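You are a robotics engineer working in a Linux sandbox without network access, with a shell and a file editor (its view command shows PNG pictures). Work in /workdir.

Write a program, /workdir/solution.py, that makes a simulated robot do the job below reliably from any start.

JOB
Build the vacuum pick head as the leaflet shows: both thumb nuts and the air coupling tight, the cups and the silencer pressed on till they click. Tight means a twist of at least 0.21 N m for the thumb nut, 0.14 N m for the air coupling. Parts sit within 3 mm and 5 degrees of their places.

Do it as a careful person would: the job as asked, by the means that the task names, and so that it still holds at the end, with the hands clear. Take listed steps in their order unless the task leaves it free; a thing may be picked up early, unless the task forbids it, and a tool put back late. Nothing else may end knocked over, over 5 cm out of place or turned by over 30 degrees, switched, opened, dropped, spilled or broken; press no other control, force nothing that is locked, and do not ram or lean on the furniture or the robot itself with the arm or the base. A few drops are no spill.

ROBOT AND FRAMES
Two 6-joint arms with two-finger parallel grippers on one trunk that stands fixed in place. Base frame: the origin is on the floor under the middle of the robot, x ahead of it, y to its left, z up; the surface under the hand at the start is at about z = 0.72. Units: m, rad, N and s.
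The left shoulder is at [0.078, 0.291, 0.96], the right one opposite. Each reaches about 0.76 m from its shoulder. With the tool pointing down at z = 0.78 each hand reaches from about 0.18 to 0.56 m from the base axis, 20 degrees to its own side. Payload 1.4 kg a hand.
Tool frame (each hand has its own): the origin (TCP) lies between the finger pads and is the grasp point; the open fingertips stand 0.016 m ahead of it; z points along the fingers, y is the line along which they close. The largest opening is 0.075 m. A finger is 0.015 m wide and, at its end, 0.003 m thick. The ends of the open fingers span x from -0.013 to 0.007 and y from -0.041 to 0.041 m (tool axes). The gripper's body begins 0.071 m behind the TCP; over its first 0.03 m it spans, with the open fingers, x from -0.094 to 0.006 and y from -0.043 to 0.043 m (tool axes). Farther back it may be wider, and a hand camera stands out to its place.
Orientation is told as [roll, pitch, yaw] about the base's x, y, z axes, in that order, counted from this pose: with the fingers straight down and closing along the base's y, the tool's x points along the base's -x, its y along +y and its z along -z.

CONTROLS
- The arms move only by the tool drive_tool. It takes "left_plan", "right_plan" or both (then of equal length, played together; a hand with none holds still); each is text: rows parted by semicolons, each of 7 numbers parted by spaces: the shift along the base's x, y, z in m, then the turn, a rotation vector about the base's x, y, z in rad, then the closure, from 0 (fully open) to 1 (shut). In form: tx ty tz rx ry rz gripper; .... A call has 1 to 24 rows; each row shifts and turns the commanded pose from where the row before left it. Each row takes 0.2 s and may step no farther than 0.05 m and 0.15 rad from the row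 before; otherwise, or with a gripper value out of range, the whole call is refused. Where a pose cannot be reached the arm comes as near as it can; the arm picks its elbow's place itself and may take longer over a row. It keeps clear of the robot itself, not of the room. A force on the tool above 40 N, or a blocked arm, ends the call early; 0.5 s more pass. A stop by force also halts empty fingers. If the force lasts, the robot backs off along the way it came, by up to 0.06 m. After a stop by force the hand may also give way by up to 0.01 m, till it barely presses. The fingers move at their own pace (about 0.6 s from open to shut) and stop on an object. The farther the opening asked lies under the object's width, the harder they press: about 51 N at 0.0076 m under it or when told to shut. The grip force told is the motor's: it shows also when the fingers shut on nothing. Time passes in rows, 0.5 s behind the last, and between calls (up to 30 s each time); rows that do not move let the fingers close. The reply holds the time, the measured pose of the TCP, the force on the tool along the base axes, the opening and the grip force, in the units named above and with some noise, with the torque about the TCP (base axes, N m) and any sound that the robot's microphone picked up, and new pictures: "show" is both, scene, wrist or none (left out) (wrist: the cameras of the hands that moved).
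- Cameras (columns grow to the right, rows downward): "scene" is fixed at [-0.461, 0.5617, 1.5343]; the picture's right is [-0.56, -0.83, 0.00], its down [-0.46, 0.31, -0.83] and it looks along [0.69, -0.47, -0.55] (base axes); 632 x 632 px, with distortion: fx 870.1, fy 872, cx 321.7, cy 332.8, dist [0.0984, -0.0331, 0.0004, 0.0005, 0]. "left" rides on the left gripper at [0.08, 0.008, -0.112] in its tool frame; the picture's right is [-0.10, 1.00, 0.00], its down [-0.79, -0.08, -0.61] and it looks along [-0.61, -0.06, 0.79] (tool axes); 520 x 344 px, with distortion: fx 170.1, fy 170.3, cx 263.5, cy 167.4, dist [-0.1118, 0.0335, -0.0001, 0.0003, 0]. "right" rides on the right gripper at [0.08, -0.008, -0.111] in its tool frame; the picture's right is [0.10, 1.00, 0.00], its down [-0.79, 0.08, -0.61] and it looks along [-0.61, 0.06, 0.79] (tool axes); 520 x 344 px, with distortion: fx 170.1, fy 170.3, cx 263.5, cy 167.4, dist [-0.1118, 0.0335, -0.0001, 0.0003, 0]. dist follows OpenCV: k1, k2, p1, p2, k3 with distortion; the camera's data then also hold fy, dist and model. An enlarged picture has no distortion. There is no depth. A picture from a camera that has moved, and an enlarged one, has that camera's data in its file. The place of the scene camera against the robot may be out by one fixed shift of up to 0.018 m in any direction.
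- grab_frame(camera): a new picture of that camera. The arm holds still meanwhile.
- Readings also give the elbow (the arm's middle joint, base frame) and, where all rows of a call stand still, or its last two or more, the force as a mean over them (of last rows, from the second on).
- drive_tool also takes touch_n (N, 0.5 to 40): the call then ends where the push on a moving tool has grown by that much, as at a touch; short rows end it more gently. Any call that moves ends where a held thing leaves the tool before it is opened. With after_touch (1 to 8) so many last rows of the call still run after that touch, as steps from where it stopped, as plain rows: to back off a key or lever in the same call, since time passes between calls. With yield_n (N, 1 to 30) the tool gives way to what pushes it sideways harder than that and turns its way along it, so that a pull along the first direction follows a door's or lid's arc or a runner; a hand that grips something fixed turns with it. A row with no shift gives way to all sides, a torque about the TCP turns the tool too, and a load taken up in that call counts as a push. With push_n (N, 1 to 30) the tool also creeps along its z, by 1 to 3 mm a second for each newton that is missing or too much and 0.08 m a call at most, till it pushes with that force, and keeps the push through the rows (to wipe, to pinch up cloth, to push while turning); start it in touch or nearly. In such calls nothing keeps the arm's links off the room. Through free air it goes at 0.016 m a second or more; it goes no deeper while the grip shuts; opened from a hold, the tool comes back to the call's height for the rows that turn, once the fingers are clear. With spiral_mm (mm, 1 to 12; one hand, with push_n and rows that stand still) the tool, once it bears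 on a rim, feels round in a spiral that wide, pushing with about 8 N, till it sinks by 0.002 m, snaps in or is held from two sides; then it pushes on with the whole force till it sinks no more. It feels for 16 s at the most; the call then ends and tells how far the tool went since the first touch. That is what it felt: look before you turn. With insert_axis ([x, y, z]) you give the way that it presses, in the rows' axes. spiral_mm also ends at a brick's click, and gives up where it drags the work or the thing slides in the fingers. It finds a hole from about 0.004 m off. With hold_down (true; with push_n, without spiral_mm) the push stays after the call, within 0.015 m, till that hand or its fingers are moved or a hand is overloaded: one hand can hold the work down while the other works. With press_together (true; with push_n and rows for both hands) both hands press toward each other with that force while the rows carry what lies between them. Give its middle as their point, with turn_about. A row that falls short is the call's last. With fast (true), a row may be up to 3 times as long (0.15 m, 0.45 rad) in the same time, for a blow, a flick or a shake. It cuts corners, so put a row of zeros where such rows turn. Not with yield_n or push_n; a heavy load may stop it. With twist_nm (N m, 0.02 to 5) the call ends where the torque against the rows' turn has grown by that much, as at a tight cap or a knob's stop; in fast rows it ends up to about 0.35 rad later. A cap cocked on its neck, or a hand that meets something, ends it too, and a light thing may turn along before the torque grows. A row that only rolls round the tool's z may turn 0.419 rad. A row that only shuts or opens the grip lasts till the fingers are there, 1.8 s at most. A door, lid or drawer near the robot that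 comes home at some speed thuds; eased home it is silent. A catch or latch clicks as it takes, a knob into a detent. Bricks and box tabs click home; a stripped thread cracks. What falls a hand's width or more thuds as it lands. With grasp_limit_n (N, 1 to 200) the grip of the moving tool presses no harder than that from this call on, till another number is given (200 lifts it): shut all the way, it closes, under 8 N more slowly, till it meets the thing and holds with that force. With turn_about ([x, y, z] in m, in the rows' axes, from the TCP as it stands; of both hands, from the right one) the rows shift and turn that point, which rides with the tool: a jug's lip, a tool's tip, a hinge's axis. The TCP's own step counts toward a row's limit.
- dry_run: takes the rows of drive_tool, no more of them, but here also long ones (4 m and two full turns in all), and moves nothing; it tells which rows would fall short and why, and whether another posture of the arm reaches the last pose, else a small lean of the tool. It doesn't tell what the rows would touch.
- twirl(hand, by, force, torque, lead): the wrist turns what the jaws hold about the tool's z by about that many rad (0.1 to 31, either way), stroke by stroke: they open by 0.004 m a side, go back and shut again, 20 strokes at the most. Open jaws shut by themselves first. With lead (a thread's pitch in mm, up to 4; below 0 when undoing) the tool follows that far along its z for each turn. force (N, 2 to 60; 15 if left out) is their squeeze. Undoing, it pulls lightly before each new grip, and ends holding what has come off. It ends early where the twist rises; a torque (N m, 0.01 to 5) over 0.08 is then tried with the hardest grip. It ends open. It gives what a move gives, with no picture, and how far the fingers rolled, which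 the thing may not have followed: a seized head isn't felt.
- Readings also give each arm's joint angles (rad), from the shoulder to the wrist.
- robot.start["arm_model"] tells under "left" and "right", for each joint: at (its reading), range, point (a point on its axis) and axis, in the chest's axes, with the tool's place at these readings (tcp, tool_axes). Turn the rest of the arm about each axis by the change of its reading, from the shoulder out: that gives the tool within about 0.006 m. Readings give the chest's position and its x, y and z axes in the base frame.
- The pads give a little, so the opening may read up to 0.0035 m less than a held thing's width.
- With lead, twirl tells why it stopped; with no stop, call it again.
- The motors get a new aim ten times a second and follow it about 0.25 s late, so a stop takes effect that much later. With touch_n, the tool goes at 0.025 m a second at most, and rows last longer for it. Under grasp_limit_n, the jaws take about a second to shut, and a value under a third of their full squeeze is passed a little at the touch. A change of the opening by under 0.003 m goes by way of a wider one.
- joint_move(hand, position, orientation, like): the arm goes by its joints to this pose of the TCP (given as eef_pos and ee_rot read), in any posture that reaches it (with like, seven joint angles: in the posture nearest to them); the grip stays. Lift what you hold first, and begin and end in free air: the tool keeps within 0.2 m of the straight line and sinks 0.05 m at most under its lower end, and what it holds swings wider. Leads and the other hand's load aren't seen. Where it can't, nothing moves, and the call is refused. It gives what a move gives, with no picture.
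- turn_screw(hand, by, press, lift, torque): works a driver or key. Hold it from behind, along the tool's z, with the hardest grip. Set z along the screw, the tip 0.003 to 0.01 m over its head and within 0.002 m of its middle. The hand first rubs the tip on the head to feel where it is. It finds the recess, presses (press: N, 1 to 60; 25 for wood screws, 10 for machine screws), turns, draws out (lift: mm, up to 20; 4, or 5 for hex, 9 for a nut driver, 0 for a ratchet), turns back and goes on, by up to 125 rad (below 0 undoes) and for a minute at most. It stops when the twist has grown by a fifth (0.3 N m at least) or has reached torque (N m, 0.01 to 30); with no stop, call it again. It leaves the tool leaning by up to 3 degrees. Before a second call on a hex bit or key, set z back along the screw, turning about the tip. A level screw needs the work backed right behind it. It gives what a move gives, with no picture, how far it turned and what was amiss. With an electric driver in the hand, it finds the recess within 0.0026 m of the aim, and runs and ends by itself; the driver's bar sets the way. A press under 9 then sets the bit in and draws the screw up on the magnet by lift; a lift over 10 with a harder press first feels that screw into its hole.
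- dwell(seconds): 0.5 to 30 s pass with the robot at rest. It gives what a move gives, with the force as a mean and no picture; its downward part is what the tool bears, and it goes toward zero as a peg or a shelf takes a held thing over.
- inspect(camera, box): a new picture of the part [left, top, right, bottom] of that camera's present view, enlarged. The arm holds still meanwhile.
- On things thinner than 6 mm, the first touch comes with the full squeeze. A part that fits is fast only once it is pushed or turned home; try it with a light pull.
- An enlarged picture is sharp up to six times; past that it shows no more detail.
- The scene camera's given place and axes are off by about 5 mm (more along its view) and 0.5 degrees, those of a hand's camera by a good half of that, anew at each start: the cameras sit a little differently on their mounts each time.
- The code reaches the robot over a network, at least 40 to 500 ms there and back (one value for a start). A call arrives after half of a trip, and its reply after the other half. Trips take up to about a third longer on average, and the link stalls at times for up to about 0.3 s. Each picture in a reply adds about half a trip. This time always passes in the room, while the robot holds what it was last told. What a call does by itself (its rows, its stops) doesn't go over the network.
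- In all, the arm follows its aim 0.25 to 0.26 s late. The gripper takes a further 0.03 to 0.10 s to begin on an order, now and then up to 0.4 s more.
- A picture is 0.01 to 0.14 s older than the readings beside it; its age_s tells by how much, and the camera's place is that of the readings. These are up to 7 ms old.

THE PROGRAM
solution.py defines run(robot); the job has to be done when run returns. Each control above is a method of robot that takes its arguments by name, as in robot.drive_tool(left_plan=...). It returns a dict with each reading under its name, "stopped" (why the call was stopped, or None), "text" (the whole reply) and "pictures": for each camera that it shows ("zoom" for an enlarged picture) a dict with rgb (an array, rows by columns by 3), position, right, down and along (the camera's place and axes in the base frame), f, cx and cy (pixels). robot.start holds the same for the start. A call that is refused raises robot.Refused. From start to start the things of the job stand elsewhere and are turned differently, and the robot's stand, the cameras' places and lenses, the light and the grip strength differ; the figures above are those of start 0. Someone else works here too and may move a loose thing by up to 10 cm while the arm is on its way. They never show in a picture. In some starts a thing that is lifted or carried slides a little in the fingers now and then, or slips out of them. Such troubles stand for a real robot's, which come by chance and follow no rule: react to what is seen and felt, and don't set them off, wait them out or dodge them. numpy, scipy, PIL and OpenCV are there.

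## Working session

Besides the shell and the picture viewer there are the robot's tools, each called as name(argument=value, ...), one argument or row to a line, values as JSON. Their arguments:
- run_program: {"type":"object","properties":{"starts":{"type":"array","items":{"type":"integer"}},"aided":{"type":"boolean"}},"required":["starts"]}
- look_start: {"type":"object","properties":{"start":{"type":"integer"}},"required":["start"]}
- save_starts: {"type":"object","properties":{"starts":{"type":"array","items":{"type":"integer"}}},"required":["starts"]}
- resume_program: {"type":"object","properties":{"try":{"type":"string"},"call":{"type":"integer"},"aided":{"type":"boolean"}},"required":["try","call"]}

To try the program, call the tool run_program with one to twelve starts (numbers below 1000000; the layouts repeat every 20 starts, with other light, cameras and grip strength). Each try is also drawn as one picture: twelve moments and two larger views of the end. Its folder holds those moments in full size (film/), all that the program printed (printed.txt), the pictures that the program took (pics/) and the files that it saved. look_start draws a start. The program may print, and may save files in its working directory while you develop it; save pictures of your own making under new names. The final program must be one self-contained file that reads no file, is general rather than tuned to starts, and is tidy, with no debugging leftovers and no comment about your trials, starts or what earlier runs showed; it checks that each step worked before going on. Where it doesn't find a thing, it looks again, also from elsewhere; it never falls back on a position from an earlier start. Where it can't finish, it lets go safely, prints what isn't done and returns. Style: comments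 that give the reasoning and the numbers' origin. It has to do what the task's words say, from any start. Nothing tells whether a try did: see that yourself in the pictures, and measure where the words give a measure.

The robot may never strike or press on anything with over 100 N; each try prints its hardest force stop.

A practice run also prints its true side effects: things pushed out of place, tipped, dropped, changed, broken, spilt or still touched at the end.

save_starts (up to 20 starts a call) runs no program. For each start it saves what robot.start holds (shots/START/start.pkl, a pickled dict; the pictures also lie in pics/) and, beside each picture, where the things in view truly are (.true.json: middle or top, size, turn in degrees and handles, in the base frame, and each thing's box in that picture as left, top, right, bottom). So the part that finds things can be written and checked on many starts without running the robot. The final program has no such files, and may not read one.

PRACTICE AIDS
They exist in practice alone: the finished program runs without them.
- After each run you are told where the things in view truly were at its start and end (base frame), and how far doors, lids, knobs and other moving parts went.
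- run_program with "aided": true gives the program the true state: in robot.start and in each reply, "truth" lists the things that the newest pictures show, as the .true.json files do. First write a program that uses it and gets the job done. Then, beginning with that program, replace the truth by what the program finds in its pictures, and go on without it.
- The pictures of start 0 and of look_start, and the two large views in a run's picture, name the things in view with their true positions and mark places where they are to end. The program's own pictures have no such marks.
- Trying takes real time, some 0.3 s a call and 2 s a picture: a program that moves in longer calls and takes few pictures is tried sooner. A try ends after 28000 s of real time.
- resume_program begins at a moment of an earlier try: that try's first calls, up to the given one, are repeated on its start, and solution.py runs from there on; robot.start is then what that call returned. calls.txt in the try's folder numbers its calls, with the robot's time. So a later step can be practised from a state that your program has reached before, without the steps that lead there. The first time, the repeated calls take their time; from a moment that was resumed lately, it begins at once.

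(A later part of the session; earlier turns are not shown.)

```bash
cd /workdir && cat src/p30* src/p35*
```

```text
# ---------------------------------------------------------------- pictures and edge fitting

# Colours are divided by the table's, which takes out the light and the camera's cast. Each
# channel below is then zero on the table and high on one kind of thing.
LIGHT, METAL, BRASS, RED, BLUE = range(5)
DARK, BARE, EDGY = LIGHT, 5, 6  # with the channels' names, these number the colours that a pixel can have
CHANNELS = np.array([[1 / 3, 1 / 3, 1 / 3], [-1, 0, 1], [0, 1, -1], [1, -4 / 3, 1 / 3], [-4 / 3, 0, 1]], np.float32)


def camera_pose(picture):
    return pose(picture["position"], squared(np.c_[picture["right"], picture["down"], picture["along"]]))


def wide_pixels(picture, points):
    """Where points of the camera's frame show in its wide view, which is distorted."""
    rays = points[:, :2] / np.maximum(points[:, 2:], 0.02)
    spot = np.minimum((rays ** 2).sum(axis=1, keepdims=True), 3)
    first, second = picture["dist"][:2]
    return rays * (1 + first * spot + second * spot ** 2) * picture["f"] + (picture["cx"], picture["cy"])


def table_tint(picture):
    """The table's colour in a wide view: the median over the bench, of all that is not dark."""
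    points = np.mgrid[0.2:0.6:0.01, -0.5:0.5:0.01, TABLE:TABLE + 1].reshape(3, -1).T
    pixels = wide_pixels(picture, carry(inv(camera_pose(picture)), points)).astype(int)
    columns, rows = pixels[((pixels >= 0) & (pixels < picture["rgb"].shape[1::-1])).all(axis=1)].T
    colours = picture["rgb"][rows, columns] + 1.0
    light = colours.mean(axis=1, keepdims=True)
    bright = light[:, 0] > 0.6 * np.percentile(light, 75)
    return np.median((colours / light)[bright], axis=0) * np.median(light[bright])


class Shot:
    """An enlarged picture. Its mask and its obstacles hide the things that are looked for."""

    def __init__(self, picture, tint, camera):
        self.rgb, self.camera = picture["rgb"], camera
        self.focal, self.centre = picture["f"], np.array([picture["cx"], picture["cy"]])
        self.tint = tint  #DBG
        image = self.rgb.astype(np.float32) / np.float32(tint)
        self.channels = np.moveaxis(cv2.GaussianBlur(image, (0, 0), 0.7) @ CHANNELS.T, 2, 0)
        self.mask = np.zeros(self.rgb.shape[:2], np.uint8)
        self.obstacles = []

    def pixels(self, points):
        """Where points of the camera's frame show."""
        return points[..., :2] / np.maximum(points[..., 2:], 0.01) * self.focal + self.centre

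    def cover(self, mask, points, margin=3):
        """Marks the convex hull of points of the camera's frame."""
        points = points[points[:, 2] > 0.02]
        if len(points) > 2:
            hull = cv2.convexHull(self.pixels(points).round().astype(np.int32))
            cv2.fillConvexPoly(mask, hull, 1)
            cv2.polylines(mask, [hull], True, 1, 2 * margin)

    def hide(self, points, margin=3):
        """Masks the convex hull of points of the room."""
        self.cover(self.mask, carry(inv(self.camera), points), margin)

    def sample(self, channel, pixels):
        """A channel's values at pixels; not a number outside the picture."""
        channel = np.broadcast_to(channel, pixels.shape[:-1])
        return map_coordinates(self.channels, [channel, pixels[..., 1], pixels[..., 0]], order=1, cval=np.nan)


def edge_points(points, tangents, outward, channel, rise):
    """Rows that describe edges: rise is 1 where the channel rises outward, -1 where it falls, else 0."""
    count = len(points)
    return np.c_[points, np.broadcast_to(tangents, (count, 3)), np.broadcast_to(outward, (count, 3)),
                 np.broadcast_to(channel, count), np.broadcast_to(rise, count)]


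NO_EDGES = np.zeros((0, 11))


def circle_edges(centre, radius, channel, rise, count=24):
    """A level circle, given in mm."""
    angles = np.arange(count) * 2 * math.pi / count
    outward = np.c_[np.cos(angles), np.sin(angles), np.zeros(count)]
    return edge_points((centre + radius * outward) * MM, np.cross(UP, outward), outward, channel, rise)


def line_edges(first, last, outward, channel, rise, pitch=3):
    """A straight edge, given in mm."""
    first, last = np.array(first, float), np.array(last, float)
    count = max(1, int(norm(last - first) / pitch))
    share = (np.arange(count)[:, None] + 0.5) / count
    return edge_points((first + share * (last - first)) * MM, unit(last - first), outward, channel, rise)


def moved_edges(frame, edges):
    axes = frame[:3, :3].T
    return np.c_[carry(frame, edges[:, :3]), edges[:, 3:6] @ axes, edges[:, 6:9] @ axes, edges[:, 9:]]


def above(edges, height):
    return edges[edges[:, 2] > height]


def flattened(edges, eye):
    """The edges, moved along the lines of sight into the plane z = 0."""
    drop = lambda points: eye + (points - eye) * eye[2] / (eye[2] - points[:, 2:])
    points = drop(edges[:, :3])
    along = unit(drop(edges[:, :3] + 1e-4 * edges[:, 3:6]) - points)
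    across = np.cross(along, UP)
    across *= np.sign((across * (drop(edges[:, :3] + 1e-4 * edges[:, 6:9]) - points)).sum(axis=1, keepdims=True))
    return np.c_[points, along, across, edges[:, 9:]]


def unmasked(shot, frame, edges, mask):
    """The edges that lie in the picture and are not hidden."""
    pixels = shot.pixels(carry(frame, edges[:, :3]))
    return edges[map_coordinates(mask, pixels[:, ::-1].T, order=0, cval=1) == 0]


def edge_normals(shot, frame, edges):
    """The edges' pixels, and their outward normals in the picture."""
    seen = moved_edges(frame, edges)
    pixels = shot.pixels(seen[:, :3])
    along = unit(shot.pixels(seen[:, :3] + 1e-4 * seen[:, 3:6]) - pixels)
    normals = np.c_[along[:, 1], -along[:, 0]]
    outward = shot.pixels(seen[:, :3] + 1e-4 * seen[:, 6:9]) - pixels
    return pixels, normals * np.where((outward * normals).sum(axis=1) < 0, -1, 1)[:, None]


def nearest_steps(shot, edges, pixels, normals, reach):
    """Along each normal, the offset of the best step within reach, and whether there is one."""
    offsets = np.arange(-reach - 1.5, reach + 1.6, 0.5)
    values = shot.sample(edges[:, 9:10], pixels[:, None] + offsets[:, None] * normals[:, None])
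    slopes = np.nan_to_num(values[:, 2:] - values[:, :-2])
    slopes = np.where(edges[:, 10:] == 0, np.abs(slopes), slopes * edges[:, 10:])
    before, here, after = slopes[:, :-2], slopes[:, 1:-1], slopes[:, 2:]
    offsets = offsets[2:-2]
    peaks = np.where((here >= before) & (here >= after), here, 0)
    best = np.arange(len(edges)), (peaks / (1 + (offsets / reach) ** 2)).argmax(axis=1)
    between = 0.25 * (before[best] - after[best]) / np.minimum(before[best] - 2 * here[best] + after[best], -1e-6)
    return offsets[best[1]] + np.clip(between, -0.5, 0.5), peaks[best] > 0.012  # the grain stays below that


class Fit:
    """The pose (in the camera's frame) at which a model's edges lie on the picture's.

    model(frame) gives the edges that show at that pose. The search along the edges' normals
    narrows through the reaches (pixels), and the guess with its covariance counts as a prior.
    """

    def __init__(self, shot, guess, cov, model, reaches, start=None):
        self.frame = guess if start is None else start
        self.edges, self.information, self.hits, self.share = NO_EDGES, np.zeros((6, 6)), 0, 0.0
        prior = inv(cov)
        self.guess, self.prior = guess, cov  #DBG
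        for reach in reaches:
            edges = model(self.frame)
            if len(edges) < 8:
                return
            pixels, normals = edge_normals(shot, self.frame, edges)
            offsets, found = nearest_steps(shot, edges, pixels, normals, reach)
            targets = pixels + normals * offsets[:, None]
            for _ in range(3):
                points = carry(self.frame, edges[:, :3])
                pixels = shot.pixels(points)
                misses = ((targets - pixels) * normals).sum(axis=1)
                by_shift = np.c_[normals * shot.focal, -((pixels - shot.centre) * normals).sum(axis=1)]
                by_shift = by_shift / np.maximum(points[:, 2:], 0.01) @ self.frame[:3, :3]
                jacobian = np.c_[by_shift, np.cross(edges[:, :3], by_shift)]
                weights = found / (1 + (2.5 * misses / reach) ** 2) ** 2
                information = jacobian.T @ (jacobian * weights[:, None])
                pull = jacobian.T @ (weights * misses) - prior @ step_between(guess, self.frame)
                self.frame = nudge(self.frame, np.linalg.solve(information + prior, pull))
        self.edges, self.good = edges, found & (np.abs(misses) < 1.2)
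        self.information, self.hits, self.share = information, int(self.good.sum()), self.good.mean()
        self.cov = inv(information + prior)
        self.pixels = pixels  #DBG


def search_plane(shot, plane, edges, span, yaws, cell):
    """The level pose, near that of the plane, where a flat model's edges agree best with the picture.

    The picture is redrawn as seen from straight above, so that a shift is a plain correlation.
    Returns the mean agreement (up to 1) and the pose in the camera's frame.
    """
    half = int(norm(edges[:, :2], axis=1).max() / cell) + 2
    grid = np.arange(-half - int(span / cell), half + int(span / cell) + 1) * cell
    x, y = np.meshgrid(grid, grid)
    source = shot.pixels(carry(plane, np.stack([x, y, 0 * x], axis=-1))).astype(np.float32)
    redraw = lambda image: cv2.remap(image, source, None, cv2.INTER_LINEAR)
    valid = cv2.erode(redraw(1 - shot.mask), np.ones((5, 5)))
    slopes = {}
    for channel in np.unique(edges[:, 9]).astype(int):
        above = cv2.GaussianBlur(redraw(shot.channels[channel]), (0, 0), 1.3)
        slope = np.dstack([cv2.Sobel(above, -1, 1, 0), cv2.Sobel(above, -1, 0, 1)]) / 8
        strong = 0.04 if channel == LIGHT else 0.02  # slopes beyond this count all the same
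        slopes[channel] = slope * (valid / (norm(slope, axis=2) + strong))[..., None]
    best = -1, None
    for yaw in yaws:
        turned = moved_edges(flat_pose(0, 0, 0, yaw), edges)
        columns, rows = (turned[:, :2] / cell).round().astype(int).T + half
        agreement = 0
        for channel, slope in slopes.items():
            template = np.zeros((2 * half + 1, 2 * half + 1, 2), np.float32)
            np.add.at(template, (rows, columns), turned[:, 6:8] * turned[:, 10:] * (turned[:, 9:10] == channel))
            agreement += cv2.matchTemplate(slope.astype(np.float32), template, cv2.TM_CCORR)
        _, value, _, (column, row) = cv2.minMaxLoc(agreement)
        if value / len(edges) > best[0]:
            best = value / len(edges), plane @ flat_pose(grid[column + half], grid[row + half], 0, yaw)
    return best
# ---------------------------------------------------------------- the things, measured in pictures (mm)

class Turned:
    """A turned part. Its frame stands in the middle of its lower end, with z along its axis.

    profile: (z, radius, channel) from the bottom up; the channel belongs to the stretch below.
    rings: (z, radius, channel, rise) of circles on its faces; bands: the same on its wall, with the rise upward.
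    paint: (z, radius, colour) of spots on the side that faces the eye; the first has its main colour.
    The fingers take it within grip_span when it stands, and at one of the waists, best the first, when it lies.
    Let go at a tilt of up to sway (degrees, two thirds of the angle at which it would topple), it rights itself.
    """

    def __init__(self, name, profile, rings, paint, grip_radius, grip_span, waists, sway=0, bands=()):
        self.name, self.paint = name, paint
        self.heights, self.radii = np.array([row[:2] for row in profile], float).T * MM
        self.channels = [row[2] for row in profile]
        self.length, self.radius = self.heights[-1], self.radii.max()
        self.grip_radius, self.grip_span, self.waists = grip_radius * MM, np.array(grip_span) * MM, np.array(waists) * MM
        self.waist, self.sway = self.waists[0], sway * DEG
        circles = [circle_edges((0, 0, z), r, *look, count=int(8 + 5 * r)) for z, r, *look in [*rings, *bands]]
        for band in circles[len(rings):]:
            band[:, 6:9] = UP
        self.rings = np.vstack([NO_EDGES] + circles)
        angles = np.arange(12) * math.pi / 6
        self.hull = np.array([(r * math.cos(a), r * math.sin(a), z)
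                              for z, r in zip(self.heights, self.radii) for a in angles])

    def blocked(self, points, eye, both_ways):
        """Whether the lines of sight through these points pass through the part."""
        lengths = np.arange(-40 if both_ways else 1, 40, 0.7) * MM
        line = points[:, None] + lengths[:, None] * unit(eye - points)[:, None]
        room = np.interp(line[..., 2], self.heights, self.radii, left=0, right=0)
        return (np.hypot(line[..., 0], line[..., 1]) < room - 0.15 * MM).any(axis=1)

    def edges(self, eye):
        """The outline and the rings, as seen from a point of the part's own frame."""
        corners = np.c_[np.r_[0, self.radii, 0], np.r_[self.heights[0], self.heights, self.length]]
        runs = np.diff(corners, axis=0)
        faces = unit(np.c_[runs[:, 1], -runs[:, 0]])  # outward normals, as (radial, axial)
        channels = self.channels + self.channels[-1:]
        rows = []
        for i, ((radial, axial), run) in enumerate(zip(faces, runs)):
            # A face turns away from the eye along two lines.
            if radial > 0.05:
                count = max(1, int(norm(run) / MM))
                r, z = (corners[i] + run * (np.arange(count)[:, None] + 0.5) / count).T
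                cosine = (r - axial * (eye[2] - z) / radial) / max(norm(eye[:2]), 1e-6)
                r, z, cosine = (v[np.abs(cosine) < 1] for v in (r, z, cosine))
                for side in (-1, 1):
                    angles = heading(eye) + side * np.arccos(cosine)
                    out = np.c_[np.cos(angles), np.sin(angles), 0 * angles]
                    rows.append((out * r[:, None] + UP * z[:, None], out * radial + UP * axial, channels[i]))
            # A rim is an outline where just one of its two faces is seen.
            if i and runs[i - 1, 0] * run[1] > runs[i - 1, 1] * run[0]:
                r, z = corners[i]
                angles = np.arange(0, 2 * math.pi, MM / r)
                out = np.c_[np.cos(angles), np.sin(angles), 0 * angles]
                points = out * r + UP * z
                below, above = (out * a + UP * b for a, b in faces[i - 1:i + 1])
                facing = [((eye - points) * normal).sum(axis=1, keepdims=True) for normal in (below, above)]
                rim = (facing[0] * facing[1] < 0)[:, 0]
                outward = unit(below * np.abs(facing[1]) + above * np.abs(facing[0]))
                rows.append((points[rim], outward[rim], channels[i if radial > 0.05 else i - 1]))
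        outline = np.vstack([NO_EDGES] + [
            edge_points(points, unit(np.cross(outward, eye - points)), outward, channel, 0 if channel == LIGHT else -1)
            for points, outward, channel in rows if channel is not None])
        return np.vstack([outline[~self.blocked(outline[:, :3], eye, True)],
                          self.rings[~self.blocked(self.rings[:, :3], eye, False)]])


class Knurled(Turned):
    """From above only its top face gives sharp edges, as the knurl mirrors what stands round it."""

    def edges(self, eye):
        edges = super().edges(eye)
        return above(edges, self.length - 0.1 * MM) if eye[2] > 0.25 * norm(eye) else edges


STEM = Turned("stem", [(0, 4.4, BRASS), (1.5, 5.9, BRASS), (4.5, 5.9, BRASS), (12, 5.9, None), (20, 5.9, BRASS),
                       (20, 9, BRASS), (24, 9, BRASS), (24, 5.8, BRASS), (44.6, 5.8, BRASS), (46, 4.3, BRASS),
                       (46, 3.3, BRASS), (50, 3.3, BRASS), (50, 3.65, BRASS), (52.7, 3.65, BRASS), (54, 2.5, BRASS)],
              [(54, 1.5, LIGHT, 1)],
              [(32, 5.8, BRASS), (17, 5.9, BRASS), (23, 9, BRASS), (41, 5.8, BRASS), (51, 3, BRASS)],
              grip_radius=5.5, grip_span=(26.5, 45), waists=(36, 41, 9))
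CUP = Turned("cup", [(0, 7.4, BLUE), (10, 7.4, BLUE), (11, 6.2, BLUE), (13.5, 8.8, BLUE), (16, 6.2, BLUE),
                     (18.5, 8.8, BLUE), (21, 6.2, BLUE), (24, 10, BLUE)],
             [(24, 10, BLUE, 0)], [(12, 7.4, BLUE), (3, 7.4, BLUE), (22, 8, BLUE), (23, -8, BLUE)],
             grip_radius=9, grip_span=(7, 24), waists=(15,), sway=20)
NUT = Knurled("nut", [(0, 9, LIGHT), (5, 9, LIGHT), (5, 14, None), (14.4, 14, LIGHT), (15, 13.2, None)],
              [(15, 4.4, LIGHT, 0), (15, 13.2, LIGHT, 0), (0, 5, LIGHT, 0), (0, 8.9, LIGHT, 0), (5, 13.7, LIGHT, 0)],
              [(15, 9, METAL), (15, -9, METAL)], grip_radius=14, grip_span=(4, 14), waists=(9.5,), sway=30)
COUPLING = Turned("coupling", [(0, 6, None), (8, 6, None), (8, 12.8, LIGHT), (21, 12.8, LIGHT), (22, 12, None),
                               (22, 8.6, None), (23, 8.6, None), (33.5, 8.6, BLUE), (34.5, 8.6, None), (34.5, 6, None),
                               (36.2, 6, None), (36.2, 9, BLUE), (40, 9, BLUE)],
                  [(40, 4, BLUE, 0)], [(33, 8.6, BLUE), (26, 8.6, BLUE), (40, -7, BLUE), (22, 11, METAL)],
                  grip_radius=13, grip_span=(11.5, 21), waists=(34, 15), sway=10)
SILENCER = Turned("silencer", [(0, 3.05, LIGHT), (1, 3.95, LIGHT), (12, 3.95, LIGHT), (12, 8.5, LIGHT), (16.2, 8.5, LIGHT),
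                               (16.2, 8, None), (46, 8, LIGHT), (48, 6.5, LIGHT)],
                  [], [(33, 8, METAL), (21, 8, METAL), (44, 8, METAL), (47, -5, METAL), (14, 8.5, DARK)],
                  grip_radius=8, grip_span=(24, 46), waists=(36, 28, 42), bands=[(16.22, 8, LIGHT, 1)])
# On its head the coupling hides most of its blue under its hexagon, so it is looked for as another shape.
UPENDED_COUPLING = Turned("coupling", [(0, 9, None), (18, 9, None), (18, 12.8, None), (32, 12.8, None), (32, 6, None), (40, 6, None)],
                          [], [(32, 9, METAL), (32, -9, METAL), (39, 3, METAL), (2, 9, BLUE)],
                          grip_radius=13, grip_span=(18, 32), waists=(25,))

TIGHT = {NUT: 0.21, COUPLING: 0.14}  # N m, from the job
CLICKING = CUP, SILENCER
PITCH = 1.25 * MM  # of both threads

# The manifold's frame lies in the middle of its bar's top face, x along the bar, the block at -y.
MANIFOLD_HEIGHT = 34 * MM
HOLES = [-80, -48, -16, 16, 48, 80]
STUDS = [-126, 126]
AIR_IN, EXHAUST = (-32, -52), (32, -52)
MANIFOLD_OUTLINE = [(142, 20), (-142, 20), (-142, -20), (-54, -20), (-54, -72), (54, -72), (54, -20), (142, -20)]


def outline_edges(corners, channel, rise):
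    corners = [np.r_[corner, 0.0] for corner in corners]
    return np.vstack([line_edges(a, b, np.cross(unit(b - a), UP), channel, rise)
                      for a, b in zip(corners, corners[1:] + corners[:1])])


MANIFOLD_EDGES = np.vstack([circle_edges((x, 0, 0), 6.4, LIGHT, 1) for x in HOLES] + [
    circle_edges((*AIR_IN, 0), 6.4, LIGHT, 1), circle_edges((*EXHAUST, 0), 4.43, LIGHT, 1, 18),
    circle_edges((*AIR_IN, 0.2), 16.05, BLUE, -1, 32), circle_edges((*AIR_IN, 0.2), 13.86, BLUE, 1, 32),
    outline_edges(MANIFOLD_OUTLINE, METAL, -1)])

STUD = Turned("stud", [(0, 8, None), (4, 8, None), (4, 4, None), (24, 4, None)], [], [],
              grip_radius=4, grip_span=(13.5, 24), waists=(19,))


class Keeper:
    """The red plate. Its frame lies in the middle of its lower face, x along it."""

    name = "keeper"
    half_size = np.array([141, 15]) * MM
    length, radius = 8 * MM, 15 * MM  # its height and half its width
    grip_radius, waist, waists, sway = 15 * MM, 4 * MM, [4 * MM], 0
    outline = np.array([(141, 15), (-141, 15), (-141, -15), (141, -15)])
    hull = np.array([(x, y, z) for x in np.linspace(-141, 141, 13) for y in (-15, 15) for z in (0, 8)]) * MM
    holes = np.vstack([circle_edges((x, 0, 8), 6.9 if x in HOLES else 4.9, RED, 1, 20) for x in HOLES + STUDS])

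    def edges(self, eye):
        """The holes and the outline, which runs along the foot of those sides that face the eye."""
        corners, rows = np.c_[self.outline, np.zeros(4)], [self.holes]
        for a, b in zip(corners, np.roll(corners, -1, axis=0)):
            outward = np.cross(unit(b - a), UP)
            height = UP * (0 if (eye - a * MM) @ outward > 0 else 8)
            rows.append(line_edges(a + height, b + height, outward, RED, -1))
        return np.vstack(rows)


KEEPER = Keeper()

# A finger's outline as its camera sees it: x, the distance outward from the pad, and z of the tool.
FINGER = np.array([(-44, 2.1, -26), (-21, 0.3, -1.5), (-5.3, 0, 15.1), (5.7, 0.1, 15.4), (6.1, 2.7, 15.5),
                   (6, 5.5, 0.4), (5.9, 7.8, -12), (5.8, 18.8, -38.2)])
FINGER_ROOT = np.array([(6, 0, -70), (6, 36, -70), (-90, 0, -70), (-90, 30, -70)])


def finger_points(points, opening, side):
    """Points of one finger in the tool's frame, in mm."""
    return (points + (0, opening / MM / 2, 0)) * (1, side, 1)


def finger_edges(opening):
    rows = []
    for side in (-1, 1):
        corners = finger_points(FINGER, opening, side)
        outward = [(0, -side, 0)] * 3 + [(0, 0, 1)] + [(0, side, 0)] * 3
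        rows += [line_edges(a, b, out, LIGHT, 1, pitch=1) for a, b, out in zip(corners, corners[1:], outward)]
    return np.vstack(rows)


def hand_points(opening):
    """Points over the fingers, the gripper's body and the camera, in the tool's frame."""
    finger = []
    for z in np.r_[np.arange(15.5, -20, -3), np.arange(-24, -72, -8)]:
        thick = np.interp(-z, [-15.5, -0.4, 12, 38, 70], [3, 5.5, 7.8, 18.8, 36])
        far = np.interp(-z, [-15.5, 1.5, 70], [-5.3, -21, -90])
        for x in np.linspace(6, far, 6):
            finger += [(x, 0, z), (x, thick * np.interp(-x, [10, 60], [1, 0.6]), z)]
    fingers = [finger_points(np.array(finger), opening, side) for side in (-1, 1)]
    body = [(x, y, -71) for x in np.linspace(-94, 6, 6) for y in np.linspace(-50, 50, 6)]
    camera = [(x, y, z) for x, z in ((68, -118), (90, -102), (108, -124)) for y in (-24, -8, 8, 24)]
    return np.vstack(fingers + [body, camera]) * MM
```

```bash
cd /workdir && cat src/p40* src/p42*
```

```text
# ---------------------------------------------------------------- looking

class Thing:
    """A part with its frame: in the room if loose, on the manifold if fitted, on the tool if held."""

    def __init__(self, shape, frame):
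        self.shape, self.frame = shape, frame
        # Until it is seen from near, a loose part is known to some millimetres, and rests on its floor.
        if shape is KEEPER:
            self.doubt = spread((4, 4, 1.5), (1, 1, 2))
        elif self.lies:
            self.doubt = spread_about(frame, flat_pose(*self.waist, heading(frame[:3, 2])), (5, 5, 3), (0.1, 8, 8))
        else:
            self.doubt = spread((5, 5, 1), (0.5, 0.5, 0.1))
        self.examined = False

    @property
    def stands(self):
        return self.frame[2, 2] > 0.9

    @property
    def lies(self):
        """Whether it stands neither on its foot nor on its head."""
        return abs(self.frame[2, 2]) <= 0.9

    @property
    def waist(self):
        return carry(self.frame, UP * self.shape.waist)

    @property
    def hull(self):
        return carry(self.frame, self.shape.hull)

    def yaws(self):
        """The two yaws of the tool at which the fingers close across it; none if any yaw will do."""
        yaw = heading(-self.frame[:3, 0 if self.shape is KEEPER else 2])
        return [yaw, yaw + math.pi] if self.shape is KEEPER or self.lies else []

    def upended(self):
        """Its frame if its ends changed places."""
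        return self.frame @ pose(UP * self.shape.length, DOWN)

    def suited(self, yaw):
        """Of the yaws that suit it, the nearest to this one."""
        return min(self.yaws() or [yaw], key=lambda other: abs(wrap(other - yaw)))


class Hand(Arm):
    """An arm with its camera."""

    def __init__(self, robot, side, belief):
        super().__init__(robot, side, belief)
        self.wide_view = robot.start["pictures"][side]
        self.eye = inv(self.linkage.forward(self.joints)[0]) @ camera_pose(self.wide_view)
        self.tint = table_tint(self.wide_view)
        self.held = None

    def box_round(self, points, smallest):
        """The part of the wide view that holds these points of the tool's frame."""
        whole = np.array(self.wide_view["rgb"].shape[1::-1])
        pixels = np.clip(wide_pixels(self.wide_view, carry(inv(self.eye), points)), 0, whole)
        size = whole * np.clip((np.ptp(pixels, axis=0) / whole).max(), smallest, 1)
        corner = np.clip((pixels.min(axis=0) + pixels.max(axis=0) - size) / 2, 0, whole - size)
        return [int(v) for v in (*corner, *(corner + size))]

    def drive(self, path, opening=None, still=0, **options):
        try:
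            return super().drive(path, opening, still, **options)
        finally:
            self.check_hold()

    def check_hold(self):
        if self.held and self.opening < self.held.shape.grip_radius:
            name, self.held = self.held.shape.name, None
            raise Missing(f"the {name} has slipped out of the {self.side} hand")

    def hold(self, shape, frame):
        """Notes a part's frame on the tool, turned about its own axis so that its y is the closing line."""
        spin = heading(frame[1, :2]) - math.pi / 2
        if shape is KEEPER:
            spin = math.pi * round(spin / math.pi)
        self.held = Thing(shape, frame @ flat_pose(0, 0, 0, spin))

    @property
    def load(self):
        """The held part's frame in the room."""
        return self.pose @ self.held.frame

    def holding(self, frame):
        """The tool's pose that brings the held part to this frame."""
        return frame @ inv(self.held.frame)

    def clear_of_table(self, frame):
        """A frame for the held part, raised as far as the fingertips would reach into the table."""
        return shifted(frame, UP * max(0, TABLE - carry(self.holding(frame), TIPS)[:, 2].min()))

    def sink(self, frame, force=0):
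        """Slowly takes the held part toward a frame that it may not get to, and adds that force downward."""
        joints = self.nearby(self.holding(frame)) + self.lead + self.effort(force, self.load[:3, 3])
        self.drive(self.between(self.command, joints, 2.5 * MM))

    def press(self, force):
        """Presses the held part down with that force, and takes all sideways strain off it."""
        self.drive(self.between(self.command, self.joints + self.effort(force, self.load[:3, 3]), 8 * MM), still=1)

    def picture(self, box):
        """That part of the view, enlarged, with the hand itself masked."""
        self.settle()
        self.check_hold()
        shot = Shot(self.call("inspect", camera=self.side, box=box)["pictures"]["zoom"], self.tint, self.camera)
        for side in (-1, 1):
            for corners in (np.vstack([FINGER[:7], FINGER_ROOT[[0, 2]]]), np.vstack([FINGER[6:], FINGER_ROOT])):
                shot.hide(carry(self.pose, finger_points(corners, self.opening, side) * MM))
        body = [(x, y, z) for x in (-94, 8) for y in (-50, 50) for z in (-130, -64)]
        shot.hide(carry(self.pose, np.array(body) * MM))
        return shot

    def look(self, points, margin=0.0, zoom=6):
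        """A picture of these points of the room, enlarged as far as they and the zoom allow."""
        points = np.reshape(points, (-1, 1, 3)) + margin * np.vstack([np.eye(3), -np.eye(3)])
        return self.picture(self.box_round(carry(inv(self.pose), points.reshape(-1, 3)), 1 / zoom))

    def face(self, point, swing, tilt, distance):
        """Brings the camera that far from a point, which then shows clear of the fingers. False if out of reach.

        swing turns the view away from the arm's own direction, tilt counts from the vertical.
        """
        yaw = self.bearing(point) + swing * DEG * self.sign
        for slant in np.arange(tilt, 62, 4) * DEG:
            axes = tool_axes(yaw, slant - 15 * DEG)
            target = pose(point + distance * leaning(yaw, slant)[:, 2] - axes @ self.eye[:3, 3], axes)
            if self.slack_at(target) > 0.03:
                self.travel(target, opening=None if self.held else FULL_OPENING)
                return True
        return False

    @property
    def camera(self):
        return self.pose @ self.eye

    def calibrate_eye(self):
        """Finds the camera's true place on the hand from the outline of the dark fingers.

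        Of pictures from several stations the brightest is kept at each pixel, so that nothing
        dark behind the fingers remains.
        """
        box = self.box_round(np.array([(0, -34, 25), (0, 34, 25), (6, -34, -30), (6, 34, -30)]) * MM, 0.3)
        pictures = []
        for x, y, z, yaw, lean in ((0.27, 0.3, 0.97, -12, 0), (0.33, 0.22, 0.98, -29, 6), (0.39, 0.12, 0.99, -12, 20)):
            station = pose((x, y * self.sign, z), tool_axes(yaw * DEG * self.sign, lean * DEG))
            self.move(station, opening=34 * MM, still=2)
            pictures.append(self.call("inspect", camera=self.side, box=box)["pictures"]["zoom"])
        brightest = np.max([picture["rgb"] for picture in pictures], axis=0)
        shot = Shot({**pictures[0], "rgb": brightest}, self.tint, self.camera)
        edges = finger_edges(self.opening)
        model = lambda frame: unmasked(shot, frame, edges, shot.mask)
        fit = Fit(shot, inv(self.eye), spread(3, 0.3), model, (24, 16, 10, 6, 4, 3, 2, 2))
        SHOW("eye", shot, [fit], step_between(inv(self.eye), fit.frame) * U6, bad=fit.share < 0.6)  #DBG
        if fit.share < 0.5:
            raise Trouble(f"the {self.side} camera does not show its fingers")
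        self.eye = inv(fit.frame)

    def sensitivity(self, thing):
        """How the pose of a thing in the camera's frame depends on the arm's unknowns."""
        errors = self.belief.mean[self.part]
        seen = inv(self.camera) @ thing
        effect = np.zeros((6, len(self.belief.mean)))
        for i, change in enumerate(np.eye(15) * 1e-5):
            camera = self.true_pose(self.joints, errors + change, self.play) @ self.eye
            effect[:, self.part.start + i] = step_between(seen, inv(camera) @ thing) / 1e-5
        return effect

    def track_manifold(self, shot, model, reaches, start=None):
        """Fits the manifold in a picture; the result is for take_in."""
        manifold = self.belief.manifold
        effect = self.sensitivity(manifold)
        effect[:2, 30:32] = manifold[:2, :2].T
        effect[5, 32] = 1
        expected = effect @ self.belief.cov @ effect.T + spread(0.2, 0.1)
        guess = inv(self.camera) @ manifold
        fit = Fit(shot, guess, expected, model, reaches, start)
        fit.evidence = effect, expected, step_between(guess, fit.frame), fit.information
        return fit
# ---------------------------------------------------------------- finding things in views from many sides

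CELL = 2 * MM
PLAN = np.stack(np.meshgrid(np.arange(0.16, 0.8, CELL), np.arange(-0.5, 0.5, CELL), [0.0], indexing="ij"), axis=-1)[:, :, 0]
TRAY_TOP = TABLE + 12 * MM
TRAY_SIZE = np.array([100, 50]) * MM  # half sizes


def ramp(value, zero, one):
    return np.clip((value - zero) / (one - zero), 0, 1)


def colours_of(shot):
    """How much each pixel has of each colour. The limits lie midway between the table's and the parts'."""
    hue = shot.channels / np.maximum(shot.channels[LIGHT], 0.15)
    beige = ramp(np.maximum(np.abs(hue[METAL]), np.abs(hue[BRASS])), 0.1, 0.05)
    light = shot.channels[LIGHT]
    if beige.mean() > 0.1:  # the camera sets its exposure anew for each picture
        light = light / np.median(light[beige > 0])
    brass, red, blue = ramp(hue[BRASS], 0.2, 0.45), ramp(hue[RED], 0.4, 0.8), ramp(hue[METAL], 0.5, 0.95)
    metal = ramp(hue[METAL], 0.04, 0.11) * (1 - blue) * ramp(light, 0.5, 0.7)
    dark = ramp(light, 0.6, 0.45) * (1 - brass) * (1 - red) * (1 - blue)
    slope = np.hypot(*np.gradient(cv2.GaussianBlur(light, (0, 0), 1)))
    return np.float32([dark, metal, brass, red, blue, beige * ramp(light, 0.45, 0.6), ramp(slope, 0.02, 0.04)])


class Survey:
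    """Pictures of the bench from many sides. A thing is where its colours agree in all of them."""

    def __init__(self, shots):
        self.shots = shots
        self.colours = [colours_of(shot) for shot in shots]

    def sample(self, index, colour, points):
        """That colour at points of the room in one picture, and whether they are in view there."""
        shot = self.shots[index]
        pixels = shot.pixels(carry(inv(shot.camera), points)).astype(np.float32)
        seen = cv2.remap(1 - shot.mask, pixels, None, cv2.INTER_NEAREST)
        return cv2.remap(self.colours[index][colour], pixels, None, cv2.INTER_LINEAR) * seen, seen

    def summed(self, colour, points):
        """The sums of both over all pictures."""
        return np.sum([self.sample(i, colour, points) for i in range(len(self.shots))], axis=0)

    def from_above(self, colour, height):
        """For each cell of the plan, the share of the views in which it has that colour at that height."""
        values, seen = self.summed(colour, PLAN + np.multiply.outer(height, UP))
        return values / np.maximum(seen, 2)

    def plates(self, colour, height, half_size, count):
        """The frames of so many level rectangles of that colour, with their scores (up to 1)."""
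        image = self.from_above(colour, height).astype(np.float32)
        half = int(norm(half_size) / CELL) + 6
        x, y = np.mgrid[-half:half + 1, -half:half + 1] * CELL
        scores, yaws = [], np.arange(0, 180, 2) * DEG
        for yaw in yaws:
            along, across = x * math.cos(yaw) + y * math.sin(yaw), y * math.cos(yaw) - x * math.sin(yaw)
            outside = np.maximum(np.abs(along) - half_size[0], np.abs(across) - half_size[1])
            inner, outer = (outside < 0) & (outside > -12 * MM), (outside > 0) & (outside < 10 * MM)
            scores.append(cv2.filter2D(image, -1, np.float32(inner / inner.sum() - outer / outer.sum())))
        best, scores = np.argmax(scores, axis=0), np.max(scores, axis=0)
        found = []
        for _ in range(count):
            cell = np.unravel_index(scores.argmax(), scores.shape)
            found.append((scores[cell], flat_pose(*PLAN[cell][:2], height, yaws[best[cell]])))
            scores[norm(PLAN - PLAN[cell], axis=2) < 1.5 * half_size[0]] = 0
        return found

    def hide(self, points):
        """Marks the hull of these points as explained in all pictures."""
        for shot in self.shots:
            shot.hide(points, 2)

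    def hide_walls(self, frame, corners, low, high):
        """The same for the rim of a plate (mm), and for those of its sides that face the camera."""
        for shot in self.shots:
            eye = (inv(frame) @ shot.camera)[:2, 3] / MM
            for a, b in zip(corners, np.roll(corners, -1, axis=0)):
                heights = high, low if np.linalg.det([eye - a, b - a]) > 0 else high - 1
                shot.hide(carry(frame, np.array([(*end, z) for end in (a, b) for z in heights]) * MM), 5)

    def agreement(self, shape, feet, axis):
        """For each guess at a part's foot: its colours within its outline, less those round it."""
        main = shape.paint[0][2]
        heights = [z for z, _, colour in shape.paint if colour == main]
        inside = [(z, r, angle, colour) for z, r, colour in shape.paint for angle in (-0.8, 0, 0.8)]
        around = [(z, np.interp(z * MM, shape.heights, shape.radii) / MM + 4, angle, main)
                  for z in set(heights) for angle in (-1.57, 1.57)]
        around += [(z, r, angle, main) for angle in (-0.4, 0, 0.4) for z, r in (
            (shape.length / MM + 3, -shape.radii[-2:].max() / MM - 3), (min(heights) - 7, shape.radius / MM + 3))]
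        z, r, angle, colours = np.array(inside + around).T
        weights = np.r_[np.full(len(inside), 1 / len(inside)), np.full(len(around), -1 / len(around))]
        spots = np.c_[z, r * np.cos(angle), r * np.sin(angle)] * MM
        total, views = np.zeros(len(feet)), np.zeros(len(feet))
        for i, shot in enumerate(self.shots):
            pixels = shot.pixels(carry(inv(shot.camera), feet + axis * shape.waist))
            shown = np.flatnonzero(((pixels > 0) & (pixels < shot.mask.shape[::-1])).all(axis=1))
            if not len(shown):
                continue
            side = unit(np.cross(axis, shot.camera[:3, 3] - feet[shown]))
            points = feet[shown, None] + spots[:, :1] * axis + spots[:, 1:] @ np.stack([np.cross(side, axis), side], axis=1)
            score, seen = 0, 0
            for colour in set(colours):
                these = colours == colour
                values, in_view = self.sample(i, int(colour), points[:, these])
                score += values @ weights[these]
                seen += in_view @ np.maximum(weights[these], 0)
            total[shown] += np.where(seen > 0.6, score / np.maximum(seen, 0.6), 0)
            views[shown] += seen > 0.6
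        return total / np.maximum(views + 0.3, min(2.5, len(self.shots)))

    def centred(self, shape, frame):
        """The frame, shifted by up to 12 mm to where a part agrees best."""
        shifts = np.mgrid[-8:9, -8:9, 0:1].reshape(3, -1).T * 1.5 * MM
        scores = self.agreement(shape, frame[:3, 3] + shifts, frame[:3, 2]) - 4 * norm(shifts, axis=1)
        return shifted(frame, shifts[scores.argmax()])

    def guesses(self, shape, floor, table):
        """The best feet and axes for a part, standing or lying, wherever its main colour shows."""
        middle, main = shape.paint[0][0] * MM, shape.paint[0][2]
        found = []
        for height, axes in ((middle, [UP]), (shape.radius, [toward(yaw * DEG) for yaw in range(0, 360, 15)])):
            image = self.from_above(main, floor + height)
            blob = cv2.blur(image, (5, 5)) - cv2.blur(image, (21, 21))
            cells = (blob > 0.12) & (cv2.dilate(image, np.ones((5, 5))) > 0.55) & table
            if not cells.any():
                continue
            spots = (PLAN[cells] + UP * (floor[cells, None] + height))[:30000]
            scores = np.array([self.agreement(shape, spots - axis * middle, axis) for axis in axes])
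            best, scores = scores.argmax(axis=0), scores.max(axis=0)
            while scores.max() > 0.3:
                i = scores.argmax()
                found.append((shape, spots[i] - axes[best[i]] * middle, axes[best[i]]))
                scores[norm(spots - spots[i], axis=1) < 12 * MM] = 0
        return found

    def parts(self, wanted, floor, table):
        """The frames of the wanted parts (shape: count). Each find explains its pixels before the next."""
        wanted = dict(wanted)
        guesses = [guess for shape in wanted if wanted[shape] for guess in self.guesses(shape, floor, table)]
        found = []
        while guesses:
            scores = [self.agreement(shape, foot[None], axis)[0] for shape, foot, axis in guesses]
            if max(scores) < 0.35:
                break
            shape, foot, axis = guesses.pop(int(np.argmax(scores)))
            found.append(Thing(shape, axis_pose(foot, axis)))
            found[-1].score = max(scores)  #DBG
            self.hide(carry(found[-1].frame, shape.hull))
            wanted[shape] -= 1
            guesses = [guess for guess in guesses if wanted[guess[0]]]
        return found
```

```bash
cd /workdir && cat src/p45*
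```

```text
# ---------------------------------------------------------------- what stands where

PAD = np.array([-1, 0, 7]) * MM  # the spot between the fingers, near their tips, that takes a part's axis
TIPS = np.array([(-5.3, 0, 15.3), (6, 0, 15.5)]) * MM
# Margins of the opening over a part's width: where there is room, while swinging round it, and among others.
LOOSE_MARGIN, SWING_MARGIN, CLOSE_MARGIN = 14 * MM, 10 * MM, 8 * MM
MANIFOLD_BOXES = np.array([(0, 142, 20), (-46, 54, 26)]) * MM  # the bar and the block: middle's y, half sizes


def block(frame, length, width, rounding, top):
    """An obstacle that rises from the table: a rectangle with rounded rim, by its half sizes."""
    return frame[0, 3], frame[1, 3], heading(frame[:3, 0]), length, width, rounding, top


# The robot's own platform, measured in the scene camera's pictures, with the margin that the arms keep.
PLATFORM = block(pose(), 0.16, 0.43, 0.015, 0.88)


def blocks_of(shape, frame):
    if shape is KEEPER:
        return [block(frame, *KEEPER.half_size, 0, frame[2, 3] + KEEPER.length)]
    if frame[2, 2] > 0.9:
        return [block(frame, 0, 0, radius, frame[2, 3] + height) for height, radius in zip(shape.heights, shape.radii)
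                if radius > shape.radii[shape.heights > height].max(initial=0)]
    middle, length = carry(frame, UP * shape.length / 2), (shape.length - shape.radius) / 2 * norm(frame[:2, 2])
    return [block(flat_pose(*middle, heading(frame[:3, 2])), length, 0, shape.radius, carry(frame, shape.hull)[:, 2].max())]


def beside(points, blocks):
    """For each obstacle and point, how far the point lies outside it as seen from above; and the tops."""
    x, y, yaw, length, width, rounding, top = np.array(blocks).T[..., None]
    dx, dy = points[:, 0] - x, points[:, 1] - y
    along = np.abs(dx * np.cos(yaw) + dy * np.sin(yaw)) - length
    across = np.abs(dy * np.cos(yaw) - dx * np.sin(yaw)) - width
    outside = np.hypot(np.maximum(along, 0), np.maximum(across, 0)) + np.minimum(np.maximum(along, across), 0)
    return outside - rounding, top


def in_sight(points, eye, blocks):
    """Which points the eye sees past the obstacles, whose places are known to about 2 mm."""
    if not blocks:
        return np.ones(len(points), bool)
    lines = points + np.arange(2, 100, 5)[:, None, None] * MM * unit(eye - points)
    outside, top = beside(lines.reshape(-1, 3), blocks)
    return (np.maximum(outside, lines[..., 2].ravel() - top).min(axis=0).reshape(lines.shape[:2]) > -1.5 * MM).all(axis=0)


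def on_plan(image, points):
    """The values of a map of the plan under these points."""
    cells = ((points - PLAN[0, 0])[..., :2] / CELL).round().astype(int)
    return image[tuple(np.moveaxis(np.clip(cells, 0, np.array(image.shape) - 1), -1, 0))]


def resting(shape, spot, axes):
    """The frame with these axes at which a part has its middle over a spot and touches the spot's height."""
    hull = shape.hull @ axes.T
    return pose(spot - (*hull.mean(axis=0)[:2], hull[:, 2].min()), axes)


def upward(tool):
    """The steepest way up on which the fingers keep their distance from what lies between them."""
    return unit(UP - tool[:3, 1] * tool[2, 1])


class Grip(NamedTuple):
    """A way to take a part. The margin is that of the opening.

    The waist counts only for a part that does not stand, and the roll is about a lying part's axis.
    """

    lean: float
    margin: float = LOOSE_MARGIN
    waist: float = 0.0
    roll: float = 0.0

    def opening(self, shape):
        return 2 * shape.grip_radius + self.margin

    def pose(self, thing, yaw, floor=TABLE):
        """The tool's pose, with the fingertips as low as the part or its floor allow."""
        axes = turn(toward(yaw) * self.roll) @ tool_axes(yaw, self.lean)
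        dip = -((TIPS - PAD) @ axes[2]).min() + abs(axes[2, 1]) * (self.opening(thing.shape) / 2 + 3 * MM)
        if thing.shape is KEEPER:
            # The farther the arm has to lean, the nearer to its own end it takes the plate.
            spot = thing.frame[:3, 3] + UP * (1 * MM + dip) - toward(yaw) * 2 * MM * self.lean / DEG
        elif thing.stands:
            # The middle of a short span is kept midway between the edges of the leaning pads.
            low, high = thing.shape.grip_span
            spot = carry(thing.frame, UP * (low + dip))
            spot -= toward(yaw) * math.tan(self.lean) * max(0, dip - (high - low) / 2)
        else:
            # The pads must reach 2 mm past its axis.
            spot, most = carry(thing.frame, UP * self.waist), -((TIPS - PAD) @ tool_axes(0, self.lean)[2]).min() - 2 * MM
            spot += upward(pose(axes=axes)) * np.clip((floor + 1.5 * MM + dip - spot[2]) / math.cos(self.roll), 0, most)
        return pose(spot - axes @ PAD, axes)


class Bench:
    """The things of the job, as far as they have been seen."""

    def __init__(self, belief):
        self.belief = belief
        self.loose = []
        self.fitted = [Thing(STUD, pose((x * MM, 0, 0))) for x in STUDS]
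        self.trays, self.keeper_rest = [], []  # their obstacles
        self.keeper_home = None  # the keeper as it first lay there
        self.walls = np.full(PLAN.shape[:2], TABLE)  # the height of all that does not belong to the job
        self.inland = np.zeros(PLAN.shape[:2])  # the distance from the rim of the usable table

    def placed(self, thing):
        """A fitted part as it stands in the room."""
        return Thing(thing.shape, self.belief.manifold @ thing.frame)

    def surroundings(self, without=None):
        """The obstacles apart from the manifold and what is fitted to it."""
        return [PLATFORM] + self.trays + self.keeper_rest + [
            one for thing in self.loose if thing is not without for one in blocks_of(thing.shape, thing.frame)]

    def body(self):
        """The manifold's own obstacles."""
        manifold = self.belief.manifold
        return [block(manifold @ pose((0, y, 0)), *size, 0, manifold[2, 3]) for y, *size in MANIFOLD_BOXES]

    def blocks(self, without=None):
        return self.surroundings(without) + self.body() + [
            one for thing in self.fitted if thing is not without for one in blocks_of(thing.shape, self.placed(thing).frame)]

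    def blocks_near(self, thing):
        """The obstacles that may hide a part."""
        blocks = self.blocks(thing)
        return [one for one, outside in zip(blocks, beside(thing.waist[None], blocks)[0]) if outside < 0.1]

    def floor(self, points):
        """The height of the flat thing under each point."""
        outside, top = beside(points.reshape(-1, 3), [one for one in self.blocks() if not one[5]])
        return np.where(outside < 0, top, TABLE).max(axis=0).reshape(points.shape[:-1])

    def clearance(self, points, blocks):
        """The least distance of the points from the obstacles and the table."""
        outside, top = beside(points, blocks)
        return min(np.maximum(outside, points[:, 2] - top).min(), (points[:, 2] - on_plan(self.walls, points)).min())

    def take_stock(self, survey, wanted):
        """Finds the trays, the usable table and the wanted loose parts in a survey."""
        self.loose, self.trays = [], []
        for _, tray in survey.plates(DARK, TRAY_TOP, TRAY_SIZE, 2):
            # The left tray has sockets, the right one short pegs, at a pitch of 50 mm.
            radius, height = (10 * MM, 12 * MM) if tray[1, 3] > 0 else (3 * MM, 5 * MM)
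            self.trays += [block(tray, *TRAY_SIZE, 0, TRAY_TOP)] + [
                block(tray @ pose((x * MM, y * MM, 0)), 0, 0, radius, TRAY_TOP + height)
                for x in (-75, -25, 25, 75) for y in (-25, 25)]
        if wanted[KEEPER]:
            finds = [survey.plates(RED, TABLE + top * MM, KEEPER.half_size, 1)[0] for top in (8, 24)]
            score, top = max(finds, key=lambda find: find[0])
            SAY("keeper", [round(float(f[0]), 2) for f in finds])  #DBG
            if score > 0.5:
                self.loose.append(Thing(KEEPER, shifted(top, -UP * KEEPER.length)))
                if not self.keeper_rest:  # a spine with two crossbars
                    self.keeper_home = Thing(KEEPER, self.loose[-1].frame)
                    self.keeper_rest = [block(top, 95 * MM, 8 * MM, 0, TABLE + 16 * MM)] + [
                        block(top @ pose((x * MM, 0, 0)), 8 * MM, 26 * MM, 0, TABLE + 24 * MM) for x in (-95, 95)]

        floor = self.floor(PLAN)
        table = np.uint8((survey.from_above(BARE, TABLE) > 0.5) | (floor > TABLE))
        table = cv2.morphologyEx(table, cv2.MORPH_CLOSE, np.ones((25, 25)))  # over the small parts
        self.inland = cv2.distanceTransform(table, cv2.DIST_L2, 3) * CELL
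        # What stands behind the table's front edge is taken to rise as steeply as the leaflet.
        foreign = np.uint8((table == 0) & (np.cumsum(table, axis=0) > 0))
        self.walls = TABLE + math.tan(65 * DEG) * cv2.distanceTransform(foreign, cv2.DIST_L2, 3) * CELL

        manifold = self.belief.manifold
        for thing in self.fitted:
            if thing.shape is KEEPER:
                survey.hide_walls(manifold, KEEPER.outline, 0, 12)
            else:
                survey.hide(carry(manifold, np.maximum(carry(thing.frame, thing.shape.hull), (-1, -1, 0))))
        turned = {shape: count for shape, count in wanted.items() if shape is not KEEPER}
        self.loose += survey.parts(turned, floor, table > 0)
        if wanted[COUPLING] > sum(thing.shape is COUPLING for thing in self.loose):
            self.loose += [Thing(COUPLING, thing.upended()) for thing in survey.parts({UPENDED_COUPLING: 1}, floor, table > 0)]

    def clutter(self, survey):
        """Yields spots on and beside the manifold that show edges which it does not have, the plainest first.

        Colours do not find metal on metal, nor a part that is half hidden.
        """
        manifold, floor = self.belief.manifold, self.floor(PLAN)
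        survey.hide_walls(manifold, np.array(MANIFOLD_OUTLINE), -MANIFOLD_HEIGHT / MM, 0)
        for point in np.vstack([MANIFOLD_EDGES, circle_edges((*EXHAUST, 0), 15, LIGHT, 0, 32)])[:, :3]:
            survey.hide(carry(manifold, point + 2 * MM * np.vstack([np.eye(3), -np.eye(3)])))
        points = PLAN + np.multiply.outer(floor + 10 * MM, UP)
        edgy, seen = (cv2.GaussianBlur(image, (0, 0), 3.5) for image in survey.summed(EDGY, points))
        near = beside(PLAN.reshape(-1, 3), self.body())[0].min(axis=0).reshape(floor.shape) < 25 * MM
        scores = near * edgy / (seen + 1)
        for _ in range(6):
            cell = np.unravel_index(scores.argmax(), scores.shape)
            SAY("clutter", scores[cell], points[cell])  #DBG
            yield points[cell]
            scores[norm(PLAN - PLAN[cell], axis=2) < 25 * MM] = 0

    def stance(self, hand, pose_at, opening, without=None, yaws=(), least=0.03):
        """The best yaw for the tool, as (cost, yaw); the cost is infinite if there is none.

        pose_at(yaw) gives the tool's pose. Cheap is what leaves room round the hand, keeps the joints
        off their stops, also 45 mm higher up, and turns the wrist little.
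        """
        blocks, points = self.blocks(without), hand_points(opening)
        bearing = hand.bearing(pose_at(0)[:3, 3])
        best = math.inf, None
        for yaw in sorted(yaws or bearing + np.arange(-100, 101, 10) * DEG, key=lambda yaw: abs(wrap(yaw - bearing))):
            cost = 0.3 * abs(wrap(yaw - bearing))
            if cost > best[0]:
                break
            target = pose_at(yaw)
            room = self.clearance(carry(target, points), blocks)
            cost += 2 * max(0, 1 - room / (5 * MM)) ** 2
            if room < -1 * MM or cost > best[0]:
                continue
            slack = hand.slack_at(shifted(target, 45 * MM * UP))
            if slack > least:
                slack = min(slack, hand.slack_at(target))
                cost += 4 * max(0, 0.15 - slack)
                if slack > least and cost < best[0]:
                    best = cost, yaw
        return best

    def gripping(self, hand, thing, grip, yaws=(), without=None):
        """The stance in which a hand takes that grip on a thing."""
        floor = self.floor(thing.waist)
        return self.stance(hand, lambda yaw: grip.pose(thing, yaw, floor), grip.opening(thing.shape),
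                           without or thing, yaws or thing.yaws())

    def free_spots(self, room):
        """Places on the bare table, well within its rim, with that much room round them."""
        spots = PLAN[::10, ::10].reshape(-1, 3) + UP * TABLE
        return spots[(on_plan(self.inland, spots) > room + 0.02) & (beside(spots, self.blocks())[0].min(axis=0) > room)]

    def assembly_edges(self, shot, frame, without=None):
        """The edges of the manifold and the fitted parts that show if it lies at this frame."""
        eye, mask = inv(frame)[:3, 3], shot.mask
        covers = []
        for thing in self.fitted:
            covers.append(np.zeros_like(mask))
            points = carry(thing.frame, thing.shape.hull)
            points[:, 2] = np.maximum(points[:, 2], 0)
            shot.cover(covers[-1], carry(frame, points))
        standing = sum(cover for cover, thing in zip(covers, self.fitted) if thing.shape is not KEEPER)
        rows = [unmasked(shot, frame, MANIFOLD_EDGES, mask + sum(covers))]
        for cover, thing in zip(covers, self.fitted):
            if thing is without or thing.shape is STUD:
                continue
            edges = moved_edges(thing.frame, thing.shape.edges(carry(inv(thing.frame), eye)))
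            if thing.shape is KEEPER:
                rows.append(unmasked(shot, frame, edges, mask + standing)[::2])
            else:
                rows.append(unmasked(shot, frame, above(edges, self.deck(thing)), mask + standing - cover))
        return np.vstack(rows)

    def deck(self, thing):
        """The height on the manifold below which a fitted part is hidden."""
        covered = thing.frame[1, 3] > -20 * MM and any(other.shape is KEEPER for other in self.fitted)
        return 13 * MM if covered and thing.shape is not KEEPER else 1 * MM
```

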